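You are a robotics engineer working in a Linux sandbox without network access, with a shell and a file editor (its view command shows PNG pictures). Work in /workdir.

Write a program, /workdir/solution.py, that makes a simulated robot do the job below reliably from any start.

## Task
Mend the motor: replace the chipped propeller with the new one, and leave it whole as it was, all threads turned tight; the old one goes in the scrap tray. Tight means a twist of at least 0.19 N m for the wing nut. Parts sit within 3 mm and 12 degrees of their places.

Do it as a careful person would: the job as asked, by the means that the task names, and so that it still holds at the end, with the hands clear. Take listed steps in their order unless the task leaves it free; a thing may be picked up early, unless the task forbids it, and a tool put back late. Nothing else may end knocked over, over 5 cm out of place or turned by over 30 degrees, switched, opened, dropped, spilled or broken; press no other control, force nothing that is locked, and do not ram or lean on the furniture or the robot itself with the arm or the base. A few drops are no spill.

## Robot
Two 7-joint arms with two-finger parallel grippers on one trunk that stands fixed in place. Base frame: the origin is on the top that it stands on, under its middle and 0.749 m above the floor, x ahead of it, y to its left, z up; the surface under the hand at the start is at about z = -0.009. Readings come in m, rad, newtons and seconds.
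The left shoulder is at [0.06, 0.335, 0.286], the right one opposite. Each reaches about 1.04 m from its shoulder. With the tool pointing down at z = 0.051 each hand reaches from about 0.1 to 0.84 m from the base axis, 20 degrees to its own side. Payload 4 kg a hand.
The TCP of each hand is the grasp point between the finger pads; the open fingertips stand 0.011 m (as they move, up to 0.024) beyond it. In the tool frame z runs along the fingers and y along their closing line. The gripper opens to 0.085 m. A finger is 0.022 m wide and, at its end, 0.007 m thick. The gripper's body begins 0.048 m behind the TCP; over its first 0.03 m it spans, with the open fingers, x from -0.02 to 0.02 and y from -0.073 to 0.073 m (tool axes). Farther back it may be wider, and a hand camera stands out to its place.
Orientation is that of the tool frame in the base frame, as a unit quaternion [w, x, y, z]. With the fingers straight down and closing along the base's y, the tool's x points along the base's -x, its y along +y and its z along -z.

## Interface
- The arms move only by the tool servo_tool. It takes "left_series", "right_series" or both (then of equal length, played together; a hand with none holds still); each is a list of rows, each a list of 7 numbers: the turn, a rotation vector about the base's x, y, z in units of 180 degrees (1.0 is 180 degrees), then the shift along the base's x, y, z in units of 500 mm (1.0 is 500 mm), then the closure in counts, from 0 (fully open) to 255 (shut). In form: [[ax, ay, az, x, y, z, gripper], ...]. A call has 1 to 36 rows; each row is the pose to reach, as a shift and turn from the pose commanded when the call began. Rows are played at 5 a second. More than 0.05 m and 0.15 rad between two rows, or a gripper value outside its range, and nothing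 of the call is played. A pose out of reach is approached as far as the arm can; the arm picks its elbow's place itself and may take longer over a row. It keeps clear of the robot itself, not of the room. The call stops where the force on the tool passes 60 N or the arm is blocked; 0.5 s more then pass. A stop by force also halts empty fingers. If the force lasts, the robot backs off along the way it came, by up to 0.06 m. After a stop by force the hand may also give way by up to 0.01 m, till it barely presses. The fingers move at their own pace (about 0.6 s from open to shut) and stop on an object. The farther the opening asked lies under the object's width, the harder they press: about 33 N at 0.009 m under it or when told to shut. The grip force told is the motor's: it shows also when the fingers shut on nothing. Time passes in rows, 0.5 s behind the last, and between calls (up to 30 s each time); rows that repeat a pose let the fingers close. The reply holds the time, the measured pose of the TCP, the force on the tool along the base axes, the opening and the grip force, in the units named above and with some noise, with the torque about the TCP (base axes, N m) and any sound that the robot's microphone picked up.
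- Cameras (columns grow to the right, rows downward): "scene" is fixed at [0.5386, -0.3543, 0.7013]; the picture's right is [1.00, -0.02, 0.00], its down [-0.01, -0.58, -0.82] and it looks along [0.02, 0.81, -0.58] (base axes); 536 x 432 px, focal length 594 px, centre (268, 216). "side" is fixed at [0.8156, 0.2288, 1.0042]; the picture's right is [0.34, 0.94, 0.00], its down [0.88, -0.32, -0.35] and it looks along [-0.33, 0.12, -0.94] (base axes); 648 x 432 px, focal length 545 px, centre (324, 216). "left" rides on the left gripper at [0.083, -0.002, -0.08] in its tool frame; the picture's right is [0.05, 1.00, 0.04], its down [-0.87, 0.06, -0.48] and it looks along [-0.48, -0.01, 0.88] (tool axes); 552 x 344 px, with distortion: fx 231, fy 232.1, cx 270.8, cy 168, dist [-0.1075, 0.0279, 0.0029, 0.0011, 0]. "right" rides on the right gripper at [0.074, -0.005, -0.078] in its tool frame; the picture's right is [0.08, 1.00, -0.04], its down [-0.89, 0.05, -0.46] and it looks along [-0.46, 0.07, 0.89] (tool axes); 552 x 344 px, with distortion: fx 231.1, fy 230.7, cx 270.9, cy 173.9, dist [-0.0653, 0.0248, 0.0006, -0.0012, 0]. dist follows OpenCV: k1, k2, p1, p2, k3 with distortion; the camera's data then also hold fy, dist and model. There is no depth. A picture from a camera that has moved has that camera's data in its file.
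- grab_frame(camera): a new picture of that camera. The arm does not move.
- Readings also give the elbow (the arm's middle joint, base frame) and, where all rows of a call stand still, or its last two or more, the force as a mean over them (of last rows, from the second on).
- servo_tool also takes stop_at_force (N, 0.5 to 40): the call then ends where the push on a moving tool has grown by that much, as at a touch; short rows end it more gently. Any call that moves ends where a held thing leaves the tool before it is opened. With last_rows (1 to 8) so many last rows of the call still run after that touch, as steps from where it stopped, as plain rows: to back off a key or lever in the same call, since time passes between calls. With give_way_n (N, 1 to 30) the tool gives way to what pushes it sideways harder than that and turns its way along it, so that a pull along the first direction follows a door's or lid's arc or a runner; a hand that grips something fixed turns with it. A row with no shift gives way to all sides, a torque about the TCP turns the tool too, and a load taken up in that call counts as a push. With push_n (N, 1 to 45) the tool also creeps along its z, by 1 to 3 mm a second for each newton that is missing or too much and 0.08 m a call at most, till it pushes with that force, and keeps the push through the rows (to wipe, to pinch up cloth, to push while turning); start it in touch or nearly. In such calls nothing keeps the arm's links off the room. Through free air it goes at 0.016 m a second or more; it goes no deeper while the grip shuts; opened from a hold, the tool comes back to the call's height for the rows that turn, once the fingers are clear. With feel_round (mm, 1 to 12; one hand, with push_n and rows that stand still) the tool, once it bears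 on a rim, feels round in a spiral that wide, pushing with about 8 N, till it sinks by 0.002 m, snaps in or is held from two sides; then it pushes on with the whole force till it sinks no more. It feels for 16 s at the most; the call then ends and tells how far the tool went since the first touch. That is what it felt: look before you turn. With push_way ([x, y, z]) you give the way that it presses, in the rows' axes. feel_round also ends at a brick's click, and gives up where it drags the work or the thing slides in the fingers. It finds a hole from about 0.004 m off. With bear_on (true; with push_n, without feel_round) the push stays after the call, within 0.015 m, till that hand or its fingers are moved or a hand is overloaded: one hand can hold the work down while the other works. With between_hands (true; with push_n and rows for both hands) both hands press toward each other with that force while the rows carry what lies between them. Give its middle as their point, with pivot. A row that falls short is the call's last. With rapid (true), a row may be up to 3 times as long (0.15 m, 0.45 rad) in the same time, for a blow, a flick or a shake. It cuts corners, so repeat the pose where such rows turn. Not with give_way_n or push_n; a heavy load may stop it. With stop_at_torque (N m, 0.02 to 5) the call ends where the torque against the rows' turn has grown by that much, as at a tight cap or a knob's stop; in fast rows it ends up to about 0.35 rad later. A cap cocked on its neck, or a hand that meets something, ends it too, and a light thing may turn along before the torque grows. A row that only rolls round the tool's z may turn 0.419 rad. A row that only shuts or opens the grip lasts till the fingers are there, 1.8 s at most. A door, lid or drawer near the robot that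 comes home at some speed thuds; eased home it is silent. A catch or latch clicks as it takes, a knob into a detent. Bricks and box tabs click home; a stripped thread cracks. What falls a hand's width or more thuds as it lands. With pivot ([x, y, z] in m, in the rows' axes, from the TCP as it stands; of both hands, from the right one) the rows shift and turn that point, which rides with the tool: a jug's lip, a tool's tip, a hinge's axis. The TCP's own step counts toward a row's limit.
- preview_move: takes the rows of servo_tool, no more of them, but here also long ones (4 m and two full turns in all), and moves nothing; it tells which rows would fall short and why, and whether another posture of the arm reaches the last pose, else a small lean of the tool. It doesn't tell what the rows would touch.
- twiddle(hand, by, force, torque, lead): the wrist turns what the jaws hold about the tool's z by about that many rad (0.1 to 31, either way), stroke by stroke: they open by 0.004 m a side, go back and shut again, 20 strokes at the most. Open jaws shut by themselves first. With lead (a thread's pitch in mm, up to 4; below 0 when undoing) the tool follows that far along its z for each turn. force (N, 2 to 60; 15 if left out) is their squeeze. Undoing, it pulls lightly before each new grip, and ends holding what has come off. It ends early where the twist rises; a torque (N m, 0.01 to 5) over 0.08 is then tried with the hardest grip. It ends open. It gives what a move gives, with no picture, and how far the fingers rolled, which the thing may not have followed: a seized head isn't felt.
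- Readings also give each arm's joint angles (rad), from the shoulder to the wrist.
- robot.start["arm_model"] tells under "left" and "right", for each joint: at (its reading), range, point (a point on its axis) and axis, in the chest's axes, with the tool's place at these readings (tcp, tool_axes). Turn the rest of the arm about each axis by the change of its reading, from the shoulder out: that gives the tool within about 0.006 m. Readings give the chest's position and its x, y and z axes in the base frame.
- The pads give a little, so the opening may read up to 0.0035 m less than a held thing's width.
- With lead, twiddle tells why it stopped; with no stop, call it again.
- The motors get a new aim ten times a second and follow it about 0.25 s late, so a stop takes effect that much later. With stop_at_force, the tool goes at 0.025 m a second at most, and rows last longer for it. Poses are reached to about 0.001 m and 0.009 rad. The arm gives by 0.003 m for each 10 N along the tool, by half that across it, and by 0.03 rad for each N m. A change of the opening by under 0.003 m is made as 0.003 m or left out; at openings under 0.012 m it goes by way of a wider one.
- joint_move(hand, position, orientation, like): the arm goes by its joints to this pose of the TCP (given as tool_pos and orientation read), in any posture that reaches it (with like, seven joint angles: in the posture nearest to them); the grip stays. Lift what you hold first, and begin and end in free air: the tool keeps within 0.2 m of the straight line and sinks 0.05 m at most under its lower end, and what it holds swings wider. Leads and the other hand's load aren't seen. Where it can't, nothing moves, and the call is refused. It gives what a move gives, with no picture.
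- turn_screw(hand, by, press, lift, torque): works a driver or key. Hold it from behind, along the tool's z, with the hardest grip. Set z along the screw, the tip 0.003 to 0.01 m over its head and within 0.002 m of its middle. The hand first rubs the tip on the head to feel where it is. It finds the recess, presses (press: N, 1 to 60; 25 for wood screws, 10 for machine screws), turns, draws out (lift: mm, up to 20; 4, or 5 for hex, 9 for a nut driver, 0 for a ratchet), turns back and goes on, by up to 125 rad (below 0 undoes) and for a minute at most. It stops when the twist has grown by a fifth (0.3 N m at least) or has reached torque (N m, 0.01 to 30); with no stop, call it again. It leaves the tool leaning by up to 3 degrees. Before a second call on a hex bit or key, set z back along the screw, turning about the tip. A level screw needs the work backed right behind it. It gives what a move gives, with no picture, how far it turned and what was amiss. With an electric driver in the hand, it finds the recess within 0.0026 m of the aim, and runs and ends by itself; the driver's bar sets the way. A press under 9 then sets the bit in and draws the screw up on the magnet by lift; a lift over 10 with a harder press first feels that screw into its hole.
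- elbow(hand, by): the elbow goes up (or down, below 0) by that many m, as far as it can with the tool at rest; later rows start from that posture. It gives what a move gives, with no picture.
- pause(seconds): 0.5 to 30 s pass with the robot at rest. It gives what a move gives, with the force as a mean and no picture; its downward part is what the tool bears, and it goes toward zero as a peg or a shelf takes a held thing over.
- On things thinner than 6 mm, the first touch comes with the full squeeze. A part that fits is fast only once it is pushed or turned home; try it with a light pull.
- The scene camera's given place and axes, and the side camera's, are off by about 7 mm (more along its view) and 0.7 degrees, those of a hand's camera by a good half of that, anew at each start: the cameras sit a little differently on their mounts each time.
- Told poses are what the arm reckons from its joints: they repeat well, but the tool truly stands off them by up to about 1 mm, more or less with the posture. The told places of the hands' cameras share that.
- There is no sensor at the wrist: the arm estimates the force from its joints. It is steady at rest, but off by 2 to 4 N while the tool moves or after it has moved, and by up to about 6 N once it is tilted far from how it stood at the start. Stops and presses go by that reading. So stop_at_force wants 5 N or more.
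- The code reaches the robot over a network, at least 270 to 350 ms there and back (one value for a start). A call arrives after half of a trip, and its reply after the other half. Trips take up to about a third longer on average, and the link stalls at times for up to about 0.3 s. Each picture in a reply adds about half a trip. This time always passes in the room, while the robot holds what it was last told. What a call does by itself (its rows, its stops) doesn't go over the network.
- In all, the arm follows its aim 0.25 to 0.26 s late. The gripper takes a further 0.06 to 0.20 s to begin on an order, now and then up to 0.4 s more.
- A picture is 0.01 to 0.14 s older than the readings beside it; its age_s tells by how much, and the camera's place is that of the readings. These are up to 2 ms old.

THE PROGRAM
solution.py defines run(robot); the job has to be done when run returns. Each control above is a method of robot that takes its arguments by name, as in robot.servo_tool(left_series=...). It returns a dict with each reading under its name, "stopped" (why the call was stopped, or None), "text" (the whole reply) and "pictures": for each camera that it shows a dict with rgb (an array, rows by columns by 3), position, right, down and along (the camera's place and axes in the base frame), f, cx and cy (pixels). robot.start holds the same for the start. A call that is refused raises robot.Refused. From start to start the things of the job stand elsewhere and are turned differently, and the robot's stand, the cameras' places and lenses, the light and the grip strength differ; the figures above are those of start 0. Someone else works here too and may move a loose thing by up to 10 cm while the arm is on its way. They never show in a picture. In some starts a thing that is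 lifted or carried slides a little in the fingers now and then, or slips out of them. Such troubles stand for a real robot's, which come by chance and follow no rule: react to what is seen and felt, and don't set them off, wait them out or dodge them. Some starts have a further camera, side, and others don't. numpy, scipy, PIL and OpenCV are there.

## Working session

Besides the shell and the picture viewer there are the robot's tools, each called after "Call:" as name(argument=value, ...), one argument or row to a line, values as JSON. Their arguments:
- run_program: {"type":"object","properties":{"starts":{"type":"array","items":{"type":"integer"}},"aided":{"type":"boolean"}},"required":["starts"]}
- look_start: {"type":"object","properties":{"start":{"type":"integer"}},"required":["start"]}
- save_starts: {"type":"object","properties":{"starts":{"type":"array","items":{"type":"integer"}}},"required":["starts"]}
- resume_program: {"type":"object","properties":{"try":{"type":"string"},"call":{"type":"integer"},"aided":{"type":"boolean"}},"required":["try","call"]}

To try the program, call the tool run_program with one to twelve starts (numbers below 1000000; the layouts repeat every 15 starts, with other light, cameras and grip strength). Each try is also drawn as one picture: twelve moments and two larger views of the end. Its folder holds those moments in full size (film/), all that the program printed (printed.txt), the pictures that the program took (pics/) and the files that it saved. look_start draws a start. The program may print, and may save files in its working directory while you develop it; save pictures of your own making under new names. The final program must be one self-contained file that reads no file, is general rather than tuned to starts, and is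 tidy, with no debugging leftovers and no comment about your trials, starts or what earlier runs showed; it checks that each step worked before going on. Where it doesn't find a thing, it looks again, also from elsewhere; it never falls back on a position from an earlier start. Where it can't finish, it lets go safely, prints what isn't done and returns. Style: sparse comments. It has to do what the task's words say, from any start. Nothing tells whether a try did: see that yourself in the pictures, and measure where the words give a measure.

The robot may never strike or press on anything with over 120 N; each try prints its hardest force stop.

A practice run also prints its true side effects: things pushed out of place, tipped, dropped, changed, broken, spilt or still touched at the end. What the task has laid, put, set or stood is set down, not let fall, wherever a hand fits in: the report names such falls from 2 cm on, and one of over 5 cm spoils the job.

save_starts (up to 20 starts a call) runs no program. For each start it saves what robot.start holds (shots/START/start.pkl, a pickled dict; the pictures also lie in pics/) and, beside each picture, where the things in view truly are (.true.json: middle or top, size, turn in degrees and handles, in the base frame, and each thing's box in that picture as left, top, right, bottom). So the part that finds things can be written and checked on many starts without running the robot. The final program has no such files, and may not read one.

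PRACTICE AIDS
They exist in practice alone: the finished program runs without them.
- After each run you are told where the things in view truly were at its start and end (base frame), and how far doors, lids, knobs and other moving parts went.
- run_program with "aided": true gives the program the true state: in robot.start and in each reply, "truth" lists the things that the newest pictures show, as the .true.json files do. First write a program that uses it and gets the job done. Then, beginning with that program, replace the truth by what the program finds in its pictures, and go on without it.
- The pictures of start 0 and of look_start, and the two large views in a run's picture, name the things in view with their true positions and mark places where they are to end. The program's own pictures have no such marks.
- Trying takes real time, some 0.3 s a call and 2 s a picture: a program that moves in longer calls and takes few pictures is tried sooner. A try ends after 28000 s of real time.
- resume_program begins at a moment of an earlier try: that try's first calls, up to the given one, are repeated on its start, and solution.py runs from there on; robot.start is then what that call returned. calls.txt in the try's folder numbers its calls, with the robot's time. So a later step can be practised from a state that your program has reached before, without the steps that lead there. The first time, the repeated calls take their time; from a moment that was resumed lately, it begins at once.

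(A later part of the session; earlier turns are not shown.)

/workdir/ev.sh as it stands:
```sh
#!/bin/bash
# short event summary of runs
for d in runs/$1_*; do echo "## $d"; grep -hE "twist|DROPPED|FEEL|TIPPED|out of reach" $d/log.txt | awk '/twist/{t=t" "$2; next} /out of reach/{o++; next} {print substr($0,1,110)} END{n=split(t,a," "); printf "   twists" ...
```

Call:
run_program(
  starts=[474,475,476,477,478,479,480,481,482,483,484,485],
  aided=true,
)

```text
start 474: the program ran to its end; ended at 597 s after 291 calls; force stops 0; side effects: none; picture: runs/091_start474/film.png
truly, at the start (base frame, m): new propeller middle [0.247, 0.198, 0.012], turned 92.0 degrees; zinc anode washer middle [0.437, 0.33, 0.104], turned 47.0 degrees; wing nut middle [0.437, 0.33, 0.121], turned 86.0 degrees; chipped propeller middle [0.437, 0.33, 0.082], turned 47.0 degrees; scrap tray top [0.554, 0.49, -0.001], turned 31.0 degrees; leaflet middle [0.228, 0.601, 0.128], turned 30.0 degrees; scrap tray middle [0.554, 0.49, 0.006], turned 31.0 degrees
truly, at the end (base frame, m): new propeller middle [0.437, 0.331, 0.082], turned -133.0 degrees; zinc anode washer middle [0.437, 0.331, 0.104], turned 108.0 degrees; wing nut middle [0.437, 0.33, 0.119], turned -134.0 degrees; chipped propeller middle [0.554, 0.489, 0.016], turned 121.0 degrees; scrap tray top [0.554, 0.49, -0.001], turned 31.0 degrees; scrap tray middle [0.554, 0.49, 0.006], turned 31.0 degrees; leaflet middle [0.228, 0.601, 0.128], turned 30.0 degrees
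The washer is not where it should be; looking for it.
The wing nut stands against a twist of 0.75 N m.
The propeller is replaced and the wing nut is tight.

start 475: the program ran to its end; ended at 566 s after 278 calls; force stops 0; side effects: none; picture: runs/091_start475/film.png
truly, at the start (base frame, m): new propeller middle [0.252, 0.343, 0.007], turned -7.0 degrees; zinc anode washer middle [0.484, 0.414, 0.099], turned 49.0 degrees; wing nut middle [0.484, 0.414, 0.114], turned 49.0 degrees; chipped propeller middle [0.484, 0.414, 0.077], turned 49.0 degrees; scrap tray top [0.604, 0.547, -0.006], turned 43.0 degrees; leaflet middle [0.36, 0.69, 0.123], turned 52.0 degrees; scrap tray middle [0.604, 0.547, 0.001], turned 43.0 degrees
truly, at the end (base frame, m): new propeller middle [0.484, 0.413, 0.077], turned 49.0 degrees; zinc anode washer middle [0.483, 0.413, 0.099], turned 40.0 degrees; wing nut middle [0.484, 0.414, 0.114], turned -133.0 degrees; chipped propeller middle [0.603, 0.545, 0.011], turned -46.0 degrees; scrap tray top [0.604, 0.547, -0.006], turned 43.0 degrees; scrap tray middle [0.604, 0.547, 0.001], turned 43.0 degrees; leaflet middle [0.36, 0.69, 0.123], turned 52.0 degrees
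The wing nut stands against a twist of 0.87 N m.
The propeller is replaced and the wing nut is tight.

start 476: the program ran to its end; ended at 635 s after 300 calls; force stops 0; side effects: none; picture: runs/091_start476/film.png
truly, at the start (base frame, m): new propeller middle [0.158, -0.123, 0.015], turned 176.0 degrees; zinc anode washer middle [0.23, -0.372, 0.107], turned -84.0 degrees; wing nut middle [0.23, -0.372, 0.122], turned -84.0 degrees; chipped propeller middle [0.23, -0.372, 0.085], turned -84.0 degrees; scrap tray top [0.275, -0.565, 0.002], turned -93.0 degrees; leaflet middle [0.516, -0.246, 0.131], turned -80.0 degrees; yellow plug middle [0.367, 0.099, 0.006], turned -104.0 degrees
truly, at the end (base frame, m): new propeller middle [0.23, -0.372, 0.085], turned 96.0 degrees; zinc anode washer middle [0.23, -0.372, 0.107], turned -102.0 degrees; wing nut middle [0.23, -0.372, 0.122], turned -86.0 degrees; chipped propeller middle [0.278, -0.564, 0.019], turned -2.0 degrees; scrap tray top [0.275, -0.565, 0.002], turned -93.0 degrees; scrap tray middle [0.275, -0.565, 0.009], turned -93.0 degrees; leaflet middle [0.516, -0.246, 0.131], turned -80.0 degrees
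The wing nut stands against a twist of 0.72 N m.
The propeller is replaced and the wing nut is tight.

start 477: the program ran to its end; ended at 548 s after 259 calls; force stops 0; side effects: none; picture: runs/091_start477/film.png
truly, at the start (base frame, m): new propeller middle [0.289, 0.248, 0.011], turned -62.0 degrees; zinc anode washer middle [0.429, 0.416, 0.103], turned 51.0 degrees; wing nut middle [0.429, 0.416, 0.12], turned -42.0 degrees; chipped propeller middle [0.429, 0.416, 0.081], turned 51.0 degrees; scrap tray top [0.548, 0.584, -0.003], turned 38.0 degrees; leaflet middle [0.175, 0.644, 0.127], turned 49.0 degrees; scrap tray middle [0.548, 0.584, 0.005], turned 38.0 degrees
truly, at the end (base frame, m): new propeller middle [0.429, 0.416, 0.081], turned 51.0 degrees; zinc anode washer middle [0.429, 0.416, 0.103], turned 51.0 degrees; wing nut middle [0.429, 0.416, 0.118], turned -130.0 degrees; chipped propeller middle [0.547, 0.582, 0.015], turned 128.0 degrees; scrap tray top [0.548, 0.584, -0.003], turned 38.0 degrees; scrap tray middle [0.548, 0.584, 0.005], turned 38.0 degrees; leaflet middle [0.175, 0.644, 0.127], turned 49.0 degrees
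The wing nut stands against a twist of 0.66 N m.
The propeller is replaced and the wing nut is tight.

start 478: the program ran to its end; ended at 664 s after 323 calls; force stops 0; side effects: none; picture: runs/091_start478/film.png
truly, at the start (base frame, m): new propeller middle [0.35, 0.271, 0.008], turned -32.0 degrees; zinc anode washer middle [0.512, 0.374, 0.1], turned 45.0 degrees; wing nut middle [0.512, 0.374, 0.115], turned 45.0 degrees; chipped propeller middle [0.512, 0.374, 0.078], turned 45.0 degrees; scrap tray top [0.64, 0.497, -0.005], turned 52.0 degrees; leaflet middle [0.309, 0.563, 0.124], turned 50.0 degrees
truly, at the end (base frame, m): new propeller middle [0.513, 0.375, 0.078], turned 44.0 degrees; zinc anode washer middle [0.513, 0.374, 0.1], turned 124.0 degrees; wing nut middle [0.512, 0.374, 0.115], turned -137.0 degrees; chipped propeller middle [0.638, 0.497, 0.012], turned -38.0 degrees; scrap tray top [0.64, 0.497, -0.005], turned 52.0 degrees; scrap tray middle [0.64, 0.497, 0.002], turned 52.0 degrees; leaflet middle [0.309, 0.563, 0.124], turned 50.0 degrees
The washer is not where it should be; looking for it.
The washer is not where it should be; looking for it.
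The wing nut stands against a twist of 0.72 N m.
The propeller is replaced and the wing nut is tight.

start 479: the program ran to its end; ended at 583 s after 278 calls; force stops 0; side effects: none; picture: runs/091_start479/film.png
truly, at the start (base frame, m): new propeller middle [0.305, 0.239, 0.01], turned 150.0 degrees; zinc anode washer middle [0.523, 0.398, 0.101], turned 44.0 degrees; wing nut middle [0.523, 0.398, 0.117], turned 44.0 degrees; chipped propeller middle [0.523, 0.398, 0.08], turned 44.0 degrees; scrap tray top [0.664, 0.549, -0.004], turned 52.0 degrees; leaflet middle [0.288, 0.587, 0.125], turned 35.0 degrees; scrap tray middle [0.664, 0.549, 0.004], turned 52.0 degrees
truly, at the end (base frame, m): new propeller middle [0.524, 0.399, 0.08], turned -136.0 degrees; zinc anode washer middle [0.524, 0.398, 0.101], turned 34.0 degrees; wing nut middle [0.523, 0.398, 0.117], turned -136.0 degrees; chipped propeller middle [0.663, 0.55, 0.014], turned -38.0 degrees; scrap tray top [0.664, 0.549, -0.004], turned 52.0 degrees; scrap tray middle [0.664, 0.549, 0.004], turned 52.0 degrees; leaflet middle [0.288, 0.587, 0.125], turned 35.0 degrees
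The wing nut stands against a twist of 0.96 N m.
The propeller is replaced and the wing nut is tight.

start 480: the program ran to its end; ended at 620 s after 318 calls; force stops 0; side effects: none; picture: runs/091_start480/film.png
truly, at the start (base frame, m): new propeller middle [0.381, 0.322, 0.008], turned -70.0 degrees; zinc anode washer middle [0.505, 0.412, 0.099], turned 46.0 degrees; wing nut middle [0.505, 0.412, 0.114], turned 46.0 degrees; chipped propeller middle [0.505, 0.412, 0.078], turned 46.0 degrees; scrap tray top [0.649, 0.559, -0.006], turned 54.0 degrees; leaflet middle [0.399, 0.677, 0.123], turned 47.0 degrees
truly, at the end (base frame, m): new propeller middle [0.504, 0.412, 0.078], turned 46.0 degrees; zinc anode washer middle [0.504, 0.412, 0.099], turned -14.0 degrees; wing nut middle [0.505, 0.412, 0.114], turned -135.0 degrees; chipped propeller middle [0.648, 0.558, 0.012], turned -36.0 degrees; scrap tray top [0.649, 0.559, -0.006], turned 54.0 degrees; scrap tray middle [0.649, 0.559, 0.002], turned 54.0 degrees; leaflet middle [0.399, 0.677, 0.123], turned 47.0 degrees
The wing nut stands against a twist of 0.49 N m.
The propeller is replaced and the wing nut is tight.

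start 481: the program ran to its end; ended at 576 s after 268 calls; force stops 0; side effects: none; picture: runs/091_start481/film.png
truly, at the start (base frame, m): new propeller middle [0.288, 0.158, 0.009], turned -179.0 degrees; zinc anode washer middle [0.444, 0.307, 0.1], turned 44.0 degrees; wing nut middle [0.444, 0.307, 0.117], turned -48.0 degrees; chipped propeller middle [0.444, 0.307, 0.079], turned 44.0 degrees; scrap tray top [0.601, 0.43, -0.005], turned 26.0 degrees; leaflet middle [0.257, 0.589, 0.124], turned 49.0 degrees; scrap tray middle [0.601, 0.43, 0.003], turned 26.0 degrees
truly, at the end (base frame, m): new propeller middle [0.444, 0.307, 0.079], turned -136.0 degrees; zinc anode washer middle [0.445, 0.307, 0.1], turned 44.0 degrees; wing nut middle [0.444, 0.307, 0.116], turned -137.0 degrees; chipped propeller middle [0.601, 0.428, 0.013], turned -64.0 degrees; scrap tray top [0.601, 0.43, -0.005], turned 26.0 degrees; scrap tray middle [0.601, 0.43, 0.003], turned 26.0 degrees; leaflet middle [0.257, 0.589, 0.124], turned 49.0 degrees
The wing nut stands against a twist of 0.57 N m.
The propeller is replaced and the wing nut is tight.

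start 482: the program ran to its end; ended at 570 s after 276 calls; force stops 0; side effects: none; picture: runs/091_start482/film.png
truly, at the start (base frame, m): new propeller middle [0.257, 0.358, 0.008], turned 137.0 degrees; zinc anode washer middle [0.467, 0.462, 0.1], turned 50.0 degrees; wing nut middle [0.467, 0.462, 0.118], turned -19.0 degrees; chipped propeller middle [0.467, 0.462, 0.078], turned 50.0 degrees; scrap tray top [0.575, 0.6, -0.005], turned 31.0 degrees; leaflet middle [0.225, 0.701, 0.124], turned 56.0 degrees; scrap tray middle [0.575, 0.6, 0.002], turned 31.0 degrees
truly, at the end (base frame, m): new propeller middle [0.467, 0.462, 0.078], turned -130.0 degrees; zinc anode washer middle [0.467, 0.463, 0.1], turned 63.0 degrees; wing nut middle [0.467, 0.462, 0.115], turned -131.0 degrees; chipped propeller middle [0.575, 0.6, 0.012], turned 121.0 degrees; scrap tray top [0.575, 0.6, -0.005], turned 31.0 degrees; scrap tray middle [0.575, 0.6, 0.002], turned 31.0 degrees; leaflet middle [0.225, 0.701, 0.124], turned 56.0 degrees
The wing nut stands against a twist of 0.69 N m.
The propeller is replaced and the wing nut is tight.

start 483: the program ran to its end; ended at 587 s after 275 calls; force stops 0; side effects: none; picture: runs/091_start483/film.png
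truly, at the start (base frame, m): new propeller middle [0.281, 0.29, 0.011], turned -41.0 degrees; zinc anode washer middle [0.5, 0.37, 0.103], turned 44.0 degrees; wing nut middle [0.5, 0.37, 0.118], turned 44.0 degrees; chipped propeller middle [0.5, 0.37, 0.081], turned 44.0 degrees; scrap tray top [0.621, 0.512, -0.002], turned 33.0 degrees; leaflet middle [0.36, 0.656, 0.127], turned 31.0 degrees
truly, at the end (base frame, m): new propeller middle [0.501, 0.37, 0.081], turned 44.0 degrees; zinc anode washer middle [0.5, 0.37, 0.103], turned 41.0 degrees; wing nut middle [0.5, 0.37, 0.118], turned -137.0 degrees; chipped propeller middle [0.621, 0.513, 0.015], turned -57.0 degrees; scrap tray top [0.622, 0.512, -0.002], turned 33.0 degrees; scrap tray middle [0.622, 0.512, 0.005], turned 33.0 degrees; leaflet middle [0.36, 0.656, 0.127], turned 31.0 degrees
The wing nut stands against a twist of 0.68 N m.
The propeller is replaced and the wing nut is tight.

start 484: the program ran to its end; ended at 591 s after 279 calls; force stops 0; side effects: none; picture: runs/091_start484/film.png
truly, at the start (base frame, m): new propeller middle [0.478, 0.155, 0.01], turned -42.0 degrees; zinc anode washer middle [0.532, 0.378, 0.101], turned 43.0 degrees; wing nut middle [0.532, 0.378, 0.117], turned -139.0 degrees; chipped propeller middle [0.532, 0.378, 0.08], turned 43.0 degrees; scrap tray top [0.667, 0.496, -0.004], turned 50.0 degrees; leaflet middle [0.369, 0.677, 0.126], turned 45.0 degrees; yellow plug middle [0.111, 0.157, 0.001], turned 62.0 degrees
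truly, at the end (base frame, m): new propeller middle [0.532, 0.378, 0.08], turned 44.0 degrees; zinc anode washer middle [0.531, 0.378, 0.101], turned 42.0 degrees; wing nut middle [0.532, 0.378, 0.117], turned -138.0 degrees; chipped propeller middle [0.667, 0.495, 0.014], turned -40.0 degrees; scrap tray top [0.667, 0.496, -0.004], turned 50.0 degrees; scrap tray middle [0.667, 0.496, 0.004], turned 50.0 degrees; leaflet middle [0.369, 0.677, 0.126], turned 45.0 degrees
The wing nut stands against a twist of 0.76 N m.
The propeller is replaced and the wing nut is tight.

start 485: the program ran to its end; ended at 634 s after 297 calls; force stops 0; side effects: none; picture: runs/091_start485/film.png
truly, at the start (base frame, m): new propeller middle [0.423, 0.225, 0.012], turned -171.0 degrees; zinc anode washer middle [0.467, 0.446, 0.104], turned 52.0 degrees; wing nut middle [0.467, 0.446, 0.119], turned 52.0 degrees; chipped propeller middle [0.467, 0.446, 0.082], turned 52.0 degrees; scrap tray top [0.595, 0.594, -0.001], turned 60.0 degrees; leaflet middle [0.231, 0.627, 0.128], turned 38.0 degrees
truly, at the end (base frame, m): new propeller middle [0.467, 0.446, 0.082], turned -128.0 degrees; zinc anode washer middle [0.467, 0.446, 0.104], turned 41.0 degrees; wing nut middle [0.467, 0.446, 0.119], turned -129.0 degrees; chipped propeller middle [0.594, 0.593, 0.016], turned -30.0 degrees; scrap tray top [0.595, 0.594, -0.001], turned 60.0 degrees; scrap tray middle [0.595, 0.594, 0.006], turned 60.0 degrees; leaflet middle [0.231, 0.627, 0.128], turned 38.0 degrees
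The new propeller is not where it should be; looking for it.
The wing nut stands against a twist of 0.53 N m.
The propeller is replaced and the wing nut is tight.
```

```bash
cd /workdir && grep -A200 "== put wing nut" runs/085_start459/log.txt | awk '/== put wing nut/{n++} n==2' | grep -E "past end|turned|twist|height|pulled|^nut" | sed 's/err \[[^]]*\] //; s/lean \[[^]]*\] //; s/p \[[^ ]* *[^ ]* /z[/; s/  */ /g; s/stopped in row.*/STOP/; s/wing nut //;s/tilt.*ERR//' | cut -c1-100 | (head -8; echo ...; tail -18); echo; ./ev.sh 091 | grep -v "^##" | grep -v twists | cut -c1-140
```

```text
past end -0.4
 turned t=386.2 z[0.1456] yaw 179.8 roll -0.00 F [-2.6 0.1 4.1] Mz 0.14 open 0.0442 
 turned t=390.8 z[0.1452] yaw 42.7 roll -2.40 F [-1.4 1.7 5.1] Mz 0.06 open 0.0442 
 pulled 0.0
nut #43 [0.4376 0.3302 0.1279] yaw -47.6  [0.6 0.2 0.9] yaw -0.6 tilt 0
 height 9.1 seen 8.2
 turned t=404.8 z[0.1445] yaw 89.4 roll -1.57 F [-4. -1.3 -1.4] Mz 0.07 open 0.0442 
 twist 0.05
...

   DROPPED t=221.3 p [0.5265 0.1896 0.1128] err [0. 0. 0.] yaw -150.0 roll 0.82 lean [ 0.1 -0.2] F [-0.6  1.1 
   worked 0 mounted: 0.72 0.58  seat: -0.3 0.1,0.1 -0.4, minagain 0.60 0.62  minnut 0.76 minregard 0.68
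   worked 0 mounted: 0.63 0.68  seat: 0.1 0.1,0.7 0.1, minagain 0.65 0.65  minnut 0.80 minregard 0.61
   worked 0 mounted: 0.63 0.67  seat: 0.1 0.6,0.0 0.7, minagain 0.62 0.69  minnut 0.82 minregard 0.57
   worked 2 mounted: 0.63 0.61  seat: -0.8 -0.8,-0.2 -0.3, minagain 0.53 0.60  minnut 0.76 minregard 0.66
   DROPPED t=369.7 p [0.54   0.3285 0.1732] err [0. 0. 0.] yaw -148.0 roll 0.56 lean [-0.1  0.1] F [ 0.1 -0.4 
   DROPPED t=411.8 p [0.5699 0.2895 0.0953] err [0. 0. 0.] yaw 110.0 roll -1.14 lean [2.8 0.8] F [ 0.2 -0.6  1
   worked 0 mounted: 0.68 0.67  seat: 1.0 0.7,0.2 -0.3, minagain 0.64 0.68  minnut 0.78 minregard 0.62
   worked 0 mounted: 0.67 0.58  seat: 0.1 0.2,0.3 -0.1, minagain 0.57 0.64  minnut 0.75 minregard 0.58
   worked 2 mounted: 0.57 0.62  seat: 0.2 -0.1,0.4 -0.0, minagain 0.58 0.60  minnut 0.75 minregard 0.62
   worked 0 mounted: 0.62 0.59  seat: -0.1 0.2,-0.1 -0.7, minagain 0.66 0.67  minnut 0.80 minregard 0.64
   worked 0 mounted: 0.70 0.60  seat: -0.5 -0.3,0.1 0.2, minagain 0.54 0.65  minnut 0.81 minregard 0.68
   worked 1 mounted: 0.61 0.58  seat: 0.8 1.1,0.6 0.5, minagain 0.57 0.62  minnut 0.72 minregard 0.61
   worked 0 mounted: 0.73 0.60  seat: 0.5 0.4,0.8 0.2, minagain 0.61 0.61  minnut 0.79 minregard 0.64
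   worked 0 mounted: 0.69 0.64  seat: 0.3 0.2,0.6 -0.3, minagain 0.16 0.54  minnut 0.77 minregard 0.66
```

```bash
cd /workdir && for r in 085_start459 091_start474; do grep -E "turned|twist|^nut" runs/$r/log.txt | sed 's/err \[[^]]*\] //; s/lean \[[^]]*\] //; s/p \[[^ ]* *[^ ]* /z[/; s/  */ /g; s/stopped in row.*/STOP/; s/wing nut //;s/tilt.*ERR//; s/open [0-9.]*//' | cut -c1-90 | tail -13; echo; done; grep -l -i "crack" runs/08*/log.txt runs/09*/log.txt
```

```text
 turned t=493.3 z[0.1384] yaw 90.2 roll -1.57 F [ 2.3 0.2 -1.1] Mz 0.04  
 twist -0.01
nut #52 [0.4377 0.3301 0.1209] yaw 0.3  [ 0.7 0.1 -0.1] yaw 0.3 tilt 0
 turned t=508.4 z[0.1372] yaw 89.8 roll -1.57 F [ 0.8 -0.2 -0.9] Mz 0.17  
 twist 0.0
nut #53 [0.4378 0.3301 0.1203] yaw -0.3  [0.8 0.1 0.3] yaw 0.7 tilt 0
 turned t=522.4 z[0.1368] yaw 128.2 roll -0.90 F [ 0.8 0.8 -0.8] Mz -0.18  STOP
 turned t=524.2 z[0.1368] yaw 123.6 roll -1.00 F [ 1.7 1.3 -0.4] Mz 0.39  
 twist 0.35
nut #54 [0.4375 0.3299 0.1198] yaw 32.5  [ 0.5 -0.1 0.8] yaw -0.5 tilt 0
 turned t=531.0 z[0.1368] yaw 118.6 roll -1.10 F [ 0.8 0.2 -0.6] Mz 0.66  
 twist 0.67
nut #55 [0.4376 0.3299 0.1203] yaw 30.8  [ 0.6 -0.1 1.3] yaw -1.2 tilt 0

 turned t=558.6 z[0.1375] yaw 90.0 roll -1.57 F [0. 0. 0.9] Mz 0.07  
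 twist 0.01
nut #60 [0.437 0.3294 0.12 ] yaw 0.2  [-0. -0.6 -0. ] yaw 0.2 tilt 0
 turned t=573.3 z[0.1364] yaw 145.8 roll -0.60 F [-0.7 -0.3 0.1] Mz -0.16  STOP
 turned t=574.9 z[0.1364] yaw 141.0 roll -0.70 F [-0.4 -0.3 0. ] Mz 0.5  
 twist 0.29
nut #61 [0.4368 0.3296 0.1193] yaw 50.5  [-0.2 -0.4 0.3] yaw -0.5 tilt 0
 turned t=581.6 z[0.1363] yaw 136.0 roll -0.79 F [-0.9 -0.8 1.4] Mz 0.49  
 twist 0.51
nut #62 [0.4369 0.3295 0.1192] yaw 46.2  [-0.1 -0.5 0.2] yaw 0.2 tilt 0
 turned t=588.1 z[0.1362] yaw 132.4 roll -0.86 F [-0.4 0.7 0.6] Mz 0.71  
 twist 0.75
nut #63 [0.4367 0.3296 0.1195] yaw 45.9  [-0.3 -0.4 0.5] yaw -0.1 tilt 0
```

Call:
run_program(
  starts=[486,487,488,489,490,491,492,493,494,495,496,497],
  aided=true,
)

```text
start 486: the program ran to its end; ended at 515 s after 254 calls; force stops 0; side effects: none; picture: runs/092_start486/film.png
truly, at the start (base frame, m): new propeller middle [0.244, -0.322, 0.016], turned 113.0 degrees; zinc anode washer middle [0.209, -0.601, 0.108], turned -88.0 degrees; wing nut middle [0.209, -0.601, 0.126], turned -119.0 degrees; chipped propeller middle [0.209, -0.601, 0.086], turned -88.0 degrees; scrap tray top [0.214, -0.81, 0.002], turned -96.0 degrees; yellow plug middle [0.396, -0.123, 0.007], turned -133.0 degrees; scrap tray middle [0.214, -0.81, 0.01], turned -96.0 degrees
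truly, at the end (base frame, m): new propeller middle [0.208, -0.601, 0.086], turned 92.0 degrees; zinc anode washer middle [0.209, -0.601, 0.108], turned 179.0 degrees; wing nut middle [0.209, -0.601, 0.123], turned -90.0 degrees; chipped propeller middle [0.214, -0.809, 0.02], turned -7.0 degrees; scrap tray top [0.214, -0.81, 0.002], turned -96.0 degrees; scrap tray middle [0.214, -0.81, 0.01], turned -96.0 degrees; leaflet middle [0.487, -0.519, 0.132], turned -95.0 degrees
The wing nut stands against a twist of 0.82 N m.
The propeller is replaced and the wing nut is tight.

start 487: the program ran to its end; ended at 558 s after 270 calls; force stops 0; side effects: none; picture: runs/092_start487/film.png
truly, at the start (base frame, m): new propeller middle [0.492, 0.188, 0.012], turned -152.0 degrees; zinc anode washer middle [0.468, 0.384, 0.104], turned 47.0 degrees; wing nut middle [0.468, 0.384, 0.119], turned 47.0 degrees; chipped propeller middle [0.468, 0.384, 0.082], turned 47.0 degrees; scrap tray top [0.585, 0.554, -0.001], turned 60.0 degrees; leaflet middle [0.315, 0.633, 0.128], turned 57.0 degrees
truly, at the end (base frame, m): new propeller middle [0.467, 0.384, 0.082], turned -133.0 degrees; zinc anode washer middle [0.467, 0.384, 0.104], turned 32.0 degrees; wing nut middle [0.468, 0.384, 0.119], turned -135.0 degrees; chipped propeller middle [0.579, 0.557, 0.016], turned -30.0 degrees; scrap tray top [0.585, 0.554, -0.001], turned 60.0 degrees; scrap tray middle [0.585, 0.554, 0.006], turned 60.0 degrees; leaflet middle [0.315, 0.633, 0.128], turned 57.0 degrees
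The wing nut stands against a twist of 0.74 N m.
The propeller is replaced and the wing nut is tight.

start 488: the program ran to its end; ended at 572 s after 273 calls; force stops 0; side effects: none; picture: runs/092_start488/film.png
truly, at the start (base frame, m): new propeller middle [0.339, 0.211, 0.009], turned 15.0 degrees; zinc anode washer middle [0.498, 0.416, 0.1], turned 48.0 degrees; wing nut middle [0.498, 0.416, 0.118], turned -72.0 degrees; chipped propeller middle [0.498, 0.416, 0.079], turned 48.0 degrees; scrap tray top [0.606, 0.558, -0.005], turned 53.0 degrees; leaflet middle [0.209, 0.585, 0.124], turned 54.0 degrees
truly, at the end (base frame, m): new propeller middle [0.499, 0.415, 0.079], turned 48.0 degrees; zinc anode washer middle [0.498, 0.416, 0.1], turned 66.0 degrees; wing nut middle [0.498, 0.416, 0.115], turned -134.0 degrees; chipped propeller middle [0.606, 0.557, 0.013], turned -37.0 degrees; scrap tray top [0.606, 0.558, -0.005], turned 53.0 degrees; scrap tray middle [0.606, 0.558, 0.003], turned 53.0 degrees
The wing nut stands against a twist of 0.84 N m.
The propeller is replaced and the wing nut is tight.

start 489: the program ran to its end; ended at 606 s after 289 calls; force stops 0; side effects: none; picture: runs/092_start489/film.png
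truly, at the start (base frame, m): new propeller middle [0.247, 0.198, 0.012], turned 92.0 degrees; zinc anode washer middle [0.437, 0.33, 0.104], turned 47.0 degrees; wing nut middle [0.437, 0.33, 0.121], turned 86.0 degrees; chipped propeller middle [0.437, 0.33, 0.082], turned 47.0 degrees; scrap tray top [0.554, 0.49, -0.001], turned 31.0 degrees; leaflet middle [0.228, 0.601, 0.128], turned 30.0 degrees; scrap tray middle [0.554, 0.49, 0.006], turned 31.0 degrees
truly, at the end (base frame, m): new propeller middle [0.437, 0.331, 0.082], turned -133.0 degrees; zinc anode washer middle [0.437, 0.331, 0.104], turned 34.0 degrees; wing nut middle [0.437, 0.33, 0.119], turned -134.0 degrees; chipped propeller middle [0.552, 0.493, 0.016], turned 121.0 degrees; scrap tray top [0.554, 0.49, -0.001], turned 31.0 degrees; scrap tray middle [0.554, 0.49, 0.006], turned 31.0 degrees; leaflet middle [0.228, 0.601, 0.128], turned 30.0 degrees
The wing nut is not where it should be; looking for it.
The wing nut stands against a twist of 0.69 N m.
The propeller is replaced and the wing nut is tight.

start 490: the program ran to its end; ended at 663 s after 308 calls; force stops 0; side effects: none; picture: runs/092_start490/film.png
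truly, at the start (base frame, m): new propeller middle [0.252, 0.343, 0.007], turned -7.0 degrees; zinc anode washer middle [0.484, 0.414, 0.099], turned 49.0 degrees; wing nut middle [0.484, 0.414, 0.114], turned 49.0 degrees; chipped propeller middle [0.484, 0.414, 0.077], turned 49.0 degrees; scrap tray top [0.604, 0.547, -0.006], turned 43.0 degrees; leaflet middle [0.36, 0.69, 0.123], turned 52.0 degrees; scrap tray middle [0.604, 0.547, 0.001], turned 43.0 degrees
truly, at the end (base frame, m): new propeller middle [0.483, 0.414, 0.077], turned 49.0 degrees; zinc anode washer middle [0.484, 0.414, 0.099], turned 54.0 degrees; wing nut middle [0.484, 0.414, 0.114], turned -147.0 degrees; chipped propeller middle [0.604, 0.547, 0.011], turned -47.0 degrees; scrap tray top [0.604, 0.547, -0.006], turned 43.0 degrees; scrap tray middle [0.604, 0.547, 0.001], turned 43.0 degrees; leaflet middle [0.36, 0.69, 0.123], turned 52.0 degrees
The chipped propeller is not where it should be; looking for it.
The wing nut stands against a twist of 0.70 N m.
The propeller is replaced and the wing nut is tight.

start 491: the program ran to its end; ended at 662 s after 282 calls; force stops 0; side effects: none; picture: runs/092_start491/film.png
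truly, at the start (base frame, m): new propeller middle [0.158, -0.123, 0.015], turned 176.0 degrees; zinc anode washer middle [0.23, -0.372, 0.107], turned -84.0 degrees; wing nut middle [0.23, -0.372, 0.122], turned -84.0 degrees; chipped propeller middle [0.23, -0.372, 0.085], turned -84.0 degrees; scrap tray top [0.275, -0.565, 0.002], turned -93.0 degrees; leaflet middle [0.516, -0.246, 0.131], turned -80.0 degrees; scrap tray middle [0.275, -0.565, 0.009], turned -93.0 degrees; yellow plug middle [0.367, 0.099, 0.006], turned -104.0 degrees
truly, at the end (base frame, m): new propeller middle [0.23, -0.373, 0.085], turned 95.0 degrees; zinc anode washer middle [0.23, -0.372, 0.107], turned -118.0 degrees; wing nut middle [0.23, -0.372, 0.122], turned -85.0 degrees; chipped propeller middle [0.275, -0.563, 0.019], turned -3.0 degrees; scrap tray top [0.275, -0.565, 0.002], turned -93.0 degrees; scrap tray middle [0.275, -0.565, 0.009], turned -93.0 degrees
The wing nut stands against a twist of 0.73 N m.
The propeller is replaced and the wing nut is tight.

start 492: the program ran to its end; ended at 539 s after 257 calls; force stops 0; side effects: none; picture: runs/092_start492/film.png
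truly, at the start (base frame, m): new propeller middle [0.289, 0.248, 0.011], turned -62.0 degrees; zinc anode washer middle [0.429, 0.416, 0.103], turned 51.0 degrees; wing nut middle [0.429, 0.416, 0.12], turned -42.0 degrees; chipped propeller middle [0.429, 0.416, 0.081], turned 51.0 degrees; scrap tray top [0.548, 0.584, -0.003], turned 38.0 degrees; leaflet middle [0.175, 0.644, 0.127], turned 49.0 degrees; scrap tray middle [0.548, 0.584, 0.005], turned 38.0 degrees
truly, at the end (base frame, m): new propeller middle [0.43, 0.416, 0.081], turned 51.0 degrees; zinc anode washer middle [0.429, 0.416, 0.103], turned 50.0 degrees; wing nut middle [0.429, 0.416, 0.118], turned -131.0 degrees; chipped propeller middle [0.548, 0.582, 0.015], turned 128.0 degrees; scrap tray top [0.548, 0.584, -0.003], turned 38.0 degrees; scrap tray middle [0.548, 0.584, 0.005], turned 38.0 degrees; leaflet middle [0.175, 0.644, 0.127], turned 49.0 degrees
The wing nut stands against a twist of 0.78 N m.
The propeller is replaced and the wing nut is tight.

start 493: the program ran to its end; ended at 594 s after 278 calls; force stops 0; side effects: none; picture: runs/092_start493/film.png
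truly, at the start (base frame, m): new propeller middle [0.35, 0.271, 0.008], turned -32.0 degrees; zinc anode washer middle [0.512, 0.374, 0.1], turned 45.0 degrees; wing nut middle [0.512, 0.374, 0.115], turned 45.0 degrees; chipped propeller middle [0.512, 0.374, 0.078], turned 45.0 degrees; scrap tray top [0.64, 0.497, -0.005], turned 52.0 degrees; leaflet middle [0.309, 0.563, 0.124], turned 50.0 degrees
truly, at the end (base frame, m): new propeller middle [0.512, 0.374, 0.078], turned 41.0 degrees; zinc anode washer middle [0.513, 0.375, 0.1], turned 91.0 degrees; wing nut middle [0.512, 0.374, 0.115], turned -136.0 degrees; chipped propeller middle [0.638, 0.495, 0.012], turned -38.0 degrees; scrap tray top [0.64, 0.497, -0.005], turned 52.0 degrees; scrap tray middle [0.64, 0.497, 0.002], turned 52.0 degrees; leaflet middle [0.309, 0.563, 0.124], turned 50.0 degrees
The wing nut stands against a twist of 0.52 N m.
The propeller is replaced and the wing nut is tight.

start 494: the program ran to its end; ended at 650 s after 306 calls; force stops 0; side effects: none; picture: runs/092_start494/film.png
truly, at the start (base frame, m): new propeller middle [0.305, 0.239, 0.01], turned 150.0 degrees; zinc anode washer middle [0.523, 0.398, 0.101], turned 44.0 degrees; wing nut middle [0.523, 0.398, 0.117], turned 44.0 degrees; chipped propeller middle [0.523, 0.398, 0.08], turned 44.0 degrees; scrap tray top [0.664, 0.549, -0.004], turned 52.0 degrees; leaflet middle [0.288, 0.587, 0.125], turned 35.0 degrees; scrap tray middle [0.664, 0.549, 0.004], turned 52.0 degrees
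truly, at the end (base frame, m): new propeller middle [0.523, 0.398, 0.08], turned -136.0 degrees; zinc anode washer middle [0.524, 0.399, 0.101], turned 31.0 degrees; wing nut middle [0.523, 0.398, 0.117], turned -137.0 degrees; chipped propeller middle [0.664, 0.548, 0.014], turned -38.0 degrees; scrap tray top [0.664, 0.549, -0.004], turned 52.0 degrees; scrap tray middle [0.664, 0.549, 0.004], turned 52.0 degrees; leaflet middle [0.288, 0.587, 0.125], turned 35.0 degrees
The wing nut is not where it should be; looking for it.
The wing nut stands against a twist of 0.84 N m.
The propeller is replaced and the wing nut is tight.

start 495: the program ran to its end; ended at 616 s after 287 calls; force stops 0; side effects: none; picture: runs/092_start495/film.png
truly, at the start (base frame, m): new propeller middle [0.381, 0.322, 0.008], turned -70.0 degrees; zinc anode washer middle [0.505, 0.412, 0.099], turned 46.0 degrees; wing nut middle [0.505, 0.412, 0.114], turned 46.0 degrees; chipped propeller middle [0.505, 0.412, 0.078], turned 46.0 degrees; scrap tray top [0.649, 0.559, -0.006], turned 54.0 degrees; leaflet middle [0.399, 0.677, 0.123], turned 47.0 degrees; yellow plug middle [0.092, 0.183, -0.002], turned 9.0 degrees
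truly, at the end (base frame, m): new propeller middle [0.504, 0.411, 0.078], turned 46.0 degrees; zinc anode washer middle [0.505, 0.412, 0.099], turned 31.0 degrees; wing nut middle [0.505, 0.412, 0.114], turned -135.0 degrees; chipped propeller middle [0.648, 0.559, 0.012], turned -35.0 degrees; scrap tray top [0.649, 0.559, -0.006], turned 54.0 degrees; scrap tray middle [0.649, 0.559, 0.002], turned 54.0 degrees; leaflet middle [0.399, 0.677, 0.123], turned 47.0 degrees
The wing nut stands against a twist of 0.78 N m.
The propeller is replaced and the wing nut is tight.

start 496: the program ran to its end; ended at 687 s after 334 calls; force stops 0; side effects: none; picture: runs/092_start496/film.png
truly, at the start (base frame, m): new propeller middle [0.288, 0.158, 0.009], turned -179.0 degrees; zinc anode washer middle [0.444, 0.307, 0.1], turned 44.0 degrees; wing nut middle [0.444, 0.307, 0.117], turned -48.0 degrees; chipped propeller middle [0.444, 0.307, 0.079], turned 44.0 degrees; scrap tray top [0.601, 0.43, -0.005], turned 26.0 degrees; leaflet middle [0.257, 0.589, 0.124], turned 49.0 degrees; scrap tray middle [0.601, 0.43, 0.003], turned 26.0 degrees
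truly, at the end (base frame, m): new propeller middle [0.444, 0.307, 0.079], turned -136.0 degrees; zinc anode washer middle [0.444, 0.308, 0.1], turned 53.0 degrees; wing nut middle [0.444, 0.307, 0.116], turned 42.0 degrees; chipped propeller middle [0.601, 0.43, 0.013], turned -64.0 degrees; scrap tray top [0.601, 0.43, -0.005], turned 26.0 degrees; scrap tray middle [0.601, 0.43, 0.003], turned 26.0 degrees; leaflet middle [0.257, 0.589, 0.124], turned 49.0 degrees
The wing nut is not where it should be; looking for it.
The wing nut is not where it should be; looking for it.
The wing nut stands against a twist of 0.70 N m.
The propeller is replaced and the wing nut is tight.

start 497: the program ran to its end; ended at 535 s after 260 calls; force stops 0; side effects: none; picture: runs/092_start497/film.png
truly, at the start (base frame, m): new propeller middle [0.257, 0.358, 0.008], turned 137.0 degrees; zinc anode washer middle [0.467, 0.462, 0.1], turned 50.0 degrees; wing nut middle [0.467, 0.462, 0.118], turned -19.0 degrees; chipped propeller middle [0.467, 0.462, 0.078], turned 50.0 degrees; scrap tray top [0.575, 0.6, -0.005], turned 31.0 degrees; leaflet middle [0.225, 0.701, 0.124], turned 56.0 degrees; scrap tray middle [0.575, 0.6, 0.002], turned 31.0 degrees
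truly, at the end (base frame, m): new propeller middle [0.466, 0.462, 0.078], turned -130.0 degrees; zinc anode washer middle [0.467, 0.462, 0.1], turned 51.0 degrees; wing nut middle [0.467, 0.462, 0.115], turned -131.0 degrees; chipped propeller middle [0.574, 0.6, 0.012], turned 121.0 degrees; scrap tray top [0.575, 0.6, -0.005], turned 31.0 degrees; scrap tray middle [0.575, 0.6, 0.002], turned 31.0 degrees; leaflet middle [0.225, 0.701, 0.124], turned 56.0 degrees
The wing nut stands against a twist of 0.66 N m.
The propeller is replaced and the wing nut is tight.
```

Call:
run_program(
  starts=[498,499,500,501,502,503,504,505,506,507,508,509],
  aided=true,
)

```text
start 498: the program ran to its end; ended at 631 s after 304 calls; force stops 0; side effects: none; picture: runs/093_start498/film.png
truly, at the start (base frame, m): new propeller middle [0.281, 0.29, 0.011], turned -41.0 degrees; zinc anode washer middle [0.5, 0.37, 0.103], turned 44.0 degrees; wing nut middle [0.5, 0.37, 0.118], turned 44.0 degrees; chipped propeller middle [0.5, 0.37, 0.081], turned 44.0 degrees; scrap tray top [0.621, 0.512, -0.002], turned 33.0 degrees; leaflet middle [0.36, 0.656, 0.127], turned 31.0 degrees; scrap tray middle [0.621, 0.512, 0.005], turned 33.0 degrees; yellow plug middle [0.066, 0.166, 0.002], turned 86.0 degrees
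truly, at the end (base frame, m): new propeller middle [0.5, 0.371, 0.081], turned 44.0 degrees; zinc anode washer middle [0.501, 0.37, 0.103], turned 42.0 degrees; wing nut middle [0.5, 0.37, 0.118], turned -138.0 degrees; chipped propeller middle [0.619, 0.516, 0.015], turned 123.0 degrees; scrap tray top [0.622, 0.512, -0.002], turned 33.0 degrees; scrap tray middle [0.622, 0.512, 0.005], turned 33.0 degrees; leaflet middle [0.36, 0.656, 0.127], turned 31.0 degrees
The washer is not where it should be; looking for it.
The wing nut stands against a twist of 0.69 N m.
The propeller is replaced and the wing nut is tight.

start 499: the program ran to its end; ended at 714 s after 346 calls; force stops 0; side effects: none; picture: runs/093_start499/film.png
truly, at the start (base frame, m): new propeller middle [0.478, 0.155, 0.01], turned -42.0 degrees; zinc anode washer middle [0.531, 0.378, 0.101], turned 43.0 degrees; wing nut middle [0.531, 0.378, 0.117], turned -139.0 degrees; chipped propeller middle [0.531, 0.378, 0.08], turned 43.0 degrees; scrap tray top [0.667, 0.496, -0.004], turned 50.0 degrees; leaflet middle [0.368, 0.677, 0.126], turned 45.0 degrees; scrap tray middle [0.667, 0.496, 0.004], turned 50.0 degrees
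truly, at the end (base frame, m): new propeller middle [0.532, 0.379, 0.08], turned 43.0 degrees; zinc anode washer middle [0.531, 0.377, 0.101], turned 155.0 degrees; wing nut middle [0.531, 0.378, 0.117], turned -137.0 degrees; chipped propeller middle [0.667, 0.495, 0.014], turned -40.0 degrees; scrap tray top [0.667, 0.496, -0.004], turned 50.0 degrees; scrap tray middle [0.667, 0.496, 0.004], turned 50.0 degrees; leaflet middle [0.368, 0.677, 0.126], turned 45.0 degrees
The washer is not where it should be; looking for it.
The washer is not where it should be; looking for it.
The wing nut stands against a twist of 0.71 N m.
The propeller is replaced and the wing nut is tight.

start 500: the program ran to its end; ended at 556 s after 276 calls; force stops 0; side effects: none; picture: runs/093_start500/film.png
truly, at the start (base frame, m): new propeller middle [0.423, 0.225, 0.012], turned -171.0 degrees; zinc anode washer middle [0.467, 0.446, 0.104], turned 52.0 degrees; wing nut middle [0.467, 0.446, 0.119], turned 52.0 degrees; chipped propeller middle [0.467, 0.446, 0.082], turned 52.0 degrees; scrap tray top [0.595, 0.593, -0.001], turned 60.0 degrees; leaflet middle [0.231, 0.627, 0.128], turned 38.0 degrees
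truly, at the end (base frame, m): new propeller middle [0.468, 0.446, 0.082], turned -128.0 degrees; zinc anode washer middle [0.467, 0.446, 0.104], turned 36.0 degrees; wing nut middle [0.467, 0.446, 0.119], turned -129.0 degrees; chipped propeller middle [0.593, 0.593, 0.016], turned -31.0 degrees; scrap tray top [0.595, 0.593, -0.001], turned 60.0 degrees; scrap tray middle [0.595, 0.593, 0.006], turned 60.0 degrees; leaflet middle [0.231, 0.627, 0.128], turned 38.0 degrees
The wing nut stands against a twist of 0.68 N m.
The propeller is replaced and the wing nut is tight.

start 501: the program ran to its end; ended at 524 s after 259 calls; force stops 0; side effects: none; picture: runs/093_start501/film.png
truly, at the start (base frame, m): new propeller middle [0.244, -0.323, 0.016], turned 113.0 degrees; zinc anode washer middle [0.209, -0.601, 0.108], turned -88.0 degrees; wing nut middle [0.209, -0.601, 0.126], turned -119.0 degrees; chipped propeller middle [0.209, -0.601, 0.086], turned -88.0 degrees; scrap tray top [0.214, -0.81, 0.002], turned -96.0 degrees; scrap tray middle [0.214, -0.81, 0.01], turned -96.0 degrees; yellow plug middle [0.396, -0.124, 0.007], turned -134.0 degrees
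truly, at the end (base frame, m): new propeller middle [0.209, -0.601, 0.086], turned 92.0 degrees; zinc anode washer middle [0.208, -0.601, 0.108], turned -154.0 degrees; wing nut middle [0.209, -0.601, 0.123], turned -89.0 degrees; chipped propeller middle [0.217, -0.81, 0.02], turned -6.0 degrees; scrap tray top [0.214, -0.81, 0.002], turned -96.0 degrees; scrap tray middle [0.214, -0.81, 0.01], turned -96.0 degrees; leaflet middle [0.487, -0.519, 0.132], turned -95.0 degrees
The wing nut stands against a twist of 0.78 N m.
The propeller is replaced and the wing nut is tight.

start 502: the program ran to its end; ended at 585 s after 271 calls; force stops 0; side effects: none; picture: runs/093_start502/film.png
truly, at the start (base frame, m): new propeller middle [0.492, 0.188, 0.012], turned -152.0 degrees; zinc anode washer middle [0.467, 0.384, 0.104], turned 47.0 degrees; wing nut middle [0.467, 0.384, 0.119], turned 47.0 degrees; chipped propeller middle [0.467, 0.384, 0.082], turned 47.0 degrees; scrap tray top [0.585, 0.554, -0.001], turned 60.0 degrees; leaflet middle [0.315, 0.633, 0.128], turned 57.0 degrees; yellow plug middle [0.071, 0.143, 0.003], turned 106.0 degrees
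truly, at the end (base frame, m): new propeller middle [0.468, 0.383, 0.082], turned -133.0 degrees; zinc anode washer middle [0.468, 0.384, 0.104], turned 24.0 degrees; wing nut middle [0.467, 0.384, 0.119], turned -134.0 degrees; chipped propeller middle [0.585, 0.554, 0.016], turned -30.0 degrees; scrap tray top [0.585, 0.554, -0.001], turned 60.0 degrees; scrap tray middle [0.585, 0.554, 0.006], turned 60.0 degrees; leaflet middle [0.315, 0.633, 0.128], turned 57.0 degrees
The wing nut stands against a twist of 0.52 N m.
The propeller is replaced and the wing nut is tight.

start 503: the program ran to its end; ended at 857 s after 396 calls; force stops 0; side effects: none; picture: runs/093_start503/film.png
truly, at the start (base frame, m): new propeller middle [0.339, 0.211, 0.009], turned 15.0 degrees; zinc anode washer middle [0.498, 0.416, 0.1], turned 48.0 degrees; wing nut middle [0.498, 0.416, 0.118], turned -72.0 degrees; chipped propeller middle [0.498, 0.416, 0.079], turned 48.0 degrees; scrap tray top [0.606, 0.558, -0.005], turned 53.0 degrees; leaflet middle [0.209, 0.585, 0.124], turned 54.0 degrees; yellow plug middle [0.096, 0.184, -0.001], turned -5.0 degrees
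truly, at the end (base frame, m): new propeller middle [0.498, 0.416, 0.079], turned 48.0 degrees; zinc anode washer middle [0.498, 0.415, 0.1], turned 76.0 degrees; wing nut middle [0.498, 0.416, 0.115], turned 46.0 degrees; chipped propeller middle [0.606, 0.557, 0.013], turned -37.0 degrees; scrap tray top [0.606, 0.558, -0.005], turned 53.0 degrees; scrap tray middle [0.606, 0.558, 0.003], turned 53.0 degrees
The washer is not where it should be; looking for it.
The washer is not where it should be; looking for it.
The new propeller is not where it should be; looking for it.
The wing nut is not where it should be; looking for it.
The wing nut is not where it should be; looking for it.
The wing nut stands against a twist of 0.59 N m.
The propeller is replaced and the wing nut is tight.

start 504: the program ran to its end; ended at 561 s after 272 calls; force stops 0; side effects: none; picture: runs/093_start504/film.png
truly, at the start (base frame, m): new propeller middle [0.247, 0.198, 0.012], turned 92.0 degrees; zinc anode washer middle [0.437, 0.33, 0.104], turned 47.0 degrees; wing nut middle [0.437, 0.33, 0.121], turned 86.0 degrees; chipped propeller middle [0.437, 0.33, 0.082], turned 47.0 degrees; scrap tray top [0.554, 0.49, -0.001], turned 31.0 degrees; leaflet middle [0.228, 0.601, 0.128], turned 30.0 degrees
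truly, at the end (base frame, m): new propeller middle [0.437, 0.331, 0.082], turned -133.0 degrees; zinc anode washer middle [0.438, 0.331, 0.104], turned 45.0 degrees; wing nut middle [0.437, 0.33, 0.119], turned -134.0 degrees; chipped propeller middle [0.553, 0.489, 0.016], turned 121.0 degrees; scrap tray top [0.554, 0.49, -0.001], turned 31.0 degrees; scrap tray middle [0.554, 0.49, 0.006], turned 31.0 degrees; leaflet middle [0.228, 0.601, 0.128], turned 30.0 degrees
The wing nut stands against a twist of 1.12 N m.
The propeller is replaced and the wing nut is tight.

start 505: the program ran to its end; ended at 610 s after 282 calls; force stops 0; side effects: none; picture: runs/093_start505/film.png
truly, at the start (base frame, m): new propeller middle [0.252, 0.343, 0.007], turned -7.0 degrees; zinc anode washer middle [0.484, 0.414, 0.099], turned 49.0 degrees; wing nut middle [0.484, 0.414, 0.114], turned 49.0 degrees; chipped propeller middle [0.484, 0.414, 0.077], turned 49.0 degrees; scrap tray top [0.604, 0.547, -0.006], turned 43.0 degrees; leaflet middle [0.36, 0.69, 0.123], turned 52.0 degrees; scrap tray middle [0.604, 0.547, 0.001], turned 43.0 degrees
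truly, at the end (base frame, m): new propeller middle [0.484, 0.413, 0.077], turned 49.0 degrees; zinc anode washer middle [0.484, 0.414, 0.099], turned 55.0 degrees; wing nut middle [0.484, 0.414, 0.114], turned -132.0 degrees; chipped propeller middle [0.604, 0.545, 0.011], turned -47.0 degrees; scrap tray top [0.604, 0.547, -0.006], turned 43.0 degrees; scrap tray middle [0.604, 0.547, 0.001], turned 43.0 degrees; leaflet middle [0.36, 0.69, 0.123], turned 52.0 degrees
The wing nut stands against a twist of 0.92 N m.
The propeller is replaced and the wing nut is tight.

start 506: the program ran to its end; ended at 716 s after 300 calls; force stops 0; side effects: none; picture: runs/093_start506/film.png
truly, at the start (base frame, m): new propeller middle [0.158, -0.123, 0.015], turned 176.0 degrees; zinc anode washer middle [0.23, -0.372, 0.107], turned -84.0 degrees; wing nut middle [0.23, -0.372, 0.122], turned -84.0 degrees; chipped propeller middle [0.23, -0.372, 0.085], turned -84.0 degrees; scrap tray top [0.275, -0.565, 0.002], turned -93.0 degrees; leaflet middle [0.516, -0.246, 0.131], turned -80.0 degrees; scrap tray middle [0.275, -0.565, 0.009], turned -93.0 degrees; yellow plug middle [0.367, 0.099, 0.006], turned -104.0 degrees
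truly, at the end (base frame, m): new propeller middle [0.23, -0.372, 0.085], turned 96.0 degrees; zinc anode washer middle [0.23, -0.373, 0.107], turned -57.0 degrees; wing nut middle [0.23, -0.372, 0.122], turned -85.0 degrees; chipped propeller middle [0.279, -0.565, 0.019], turned -3.0 degrees; scrap tray top [0.275, -0.565, 0.002], turned -93.0 degrees; scrap tray middle [0.275, -0.565, 0.009], turned -93.0 degrees; leaflet middle [0.517, -0.246, 0.131], turned -80.0 degrees
The washer is not where it should be; looking for it.
The wing nut stands against a twist of 0.90 N m.
The propeller is replaced and the wing nut is tight.

start 507: the program ran to its end; ended at 561 s after 262 calls; force stops 0; side effects: none; picture: runs/093_start507/film.png
truly, at the start (base frame, m): new propeller middle [0.289, 0.248, 0.011], turned -62.0 degrees; zinc anode washer middle [0.429, 0.416, 0.103], turned 51.0 degrees; wing nut middle [0.429, 0.416, 0.12], turned -42.0 degrees; chipped propeller middle [0.429, 0.416, 0.081], turned 51.0 degrees; scrap tray top [0.548, 0.584, -0.003], turned 38.0 degrees; leaflet middle [0.175, 0.644, 0.127], turned 49.0 degrees; scrap tray middle [0.548, 0.584, 0.005], turned 38.0 degrees
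truly, at the end (base frame, m): new propeller middle [0.43, 0.416, 0.081], turned 50.0 degrees; zinc anode washer middle [0.429, 0.417, 0.103], turned 9.0 degrees; wing nut middle [0.429, 0.416, 0.118], turned -146.0 degrees; chipped propeller middle [0.547, 0.585, 0.015], turned 128.0 degrees; scrap tray top [0.548, 0.584, -0.003], turned 38.0 degrees; scrap tray middle [0.548, 0.584, 0.005], turned 38.0 degrees; leaflet middle [0.175, 0.644, 0.127], turned 49.0 degrees
The wing nut stands against a twist of 0.77 N m.
The propeller is replaced and the wing nut is tight.

start 508: the program ran to its end; ended at 561 s after 274 calls; force stops 0; side effects: none; picture: runs/093_start508/film.png
truly, at the start (base frame, m): new propeller middle [0.35, 0.271, 0.008], turned -32.0 degrees; zinc anode washer middle [0.512, 0.374, 0.1], turned 45.0 degrees; wing nut middle [0.512, 0.374, 0.115], turned 45.0 degrees; chipped propeller middle [0.512, 0.374, 0.078], turned 45.0 degrees; scrap tray top [0.64, 0.497, -0.005], turned 52.0 degrees; leaflet middle [0.309, 0.563, 0.124], turned 50.0 degrees; scrap tray middle [0.64, 0.497, 0.002], turned 52.0 degrees; yellow plug middle [0.091, 0.188, -0.001], turned 27.0 degrees
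truly, at the end (base frame, m): new propeller middle [0.512, 0.374, 0.078], turned 45.0 degrees; zinc anode washer middle [0.513, 0.375, 0.1], turned 8.0 degrees; wing nut middle [0.512, 0.374, 0.115], turned -137.0 degrees; chipped propeller middle [0.639, 0.495, 0.012], turned -38.0 degrees; scrap tray top [0.64, 0.497, -0.005], turned 52.0 degrees; scrap tray middle [0.64, 0.497, 0.002], turned 52.0 degrees; leaflet middle [0.309, 0.563, 0.124], turned 50.0 degrees
The wing nut stands against a twist of 0.69 N m.
The propeller is replaced and the wing nut is tight.

start 509: the program ran to its end; ended at 593 s after 287 calls; force stops 0; side effects: none; picture: runs/093_start509/film.png
truly, at the start (base frame, m): new propeller middle [0.305, 0.239, 0.01], turned 150.0 degrees; zinc anode washer middle [0.524, 0.398, 0.101], turned 44.0 degrees; wing nut middle [0.524, 0.398, 0.117], turned 44.0 degrees; chipped propeller middle [0.524, 0.398, 0.08], turned 44.0 degrees; scrap tray top [0.664, 0.549, -0.004], turned 52.0 degrees; leaflet middle [0.288, 0.587, 0.125], turned 35.0 degrees
truly, at the end (base frame, m): new propeller middle [0.524, 0.398, 0.08], turned -136.0 degrees; zinc anode washer middle [0.524, 0.399, 0.101], turned 67.0 degrees; wing nut middle [0.524, 0.398, 0.117], turned -137.0 degrees; chipped propeller middle [0.663, 0.551, 0.014], turned -38.0 degrees; scrap tray top [0.664, 0.549, -0.004], turned 52.0 degrees; scrap tray middle [0.664, 0.549, 0.004], turned 52.0 degrees; leaflet middle [0.288, 0.587, 0.125], turned 35.0 degrees
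The wing nut stands against a twist of 0.57 N m.
The propeller is replaced and the wing nut is tight.
```

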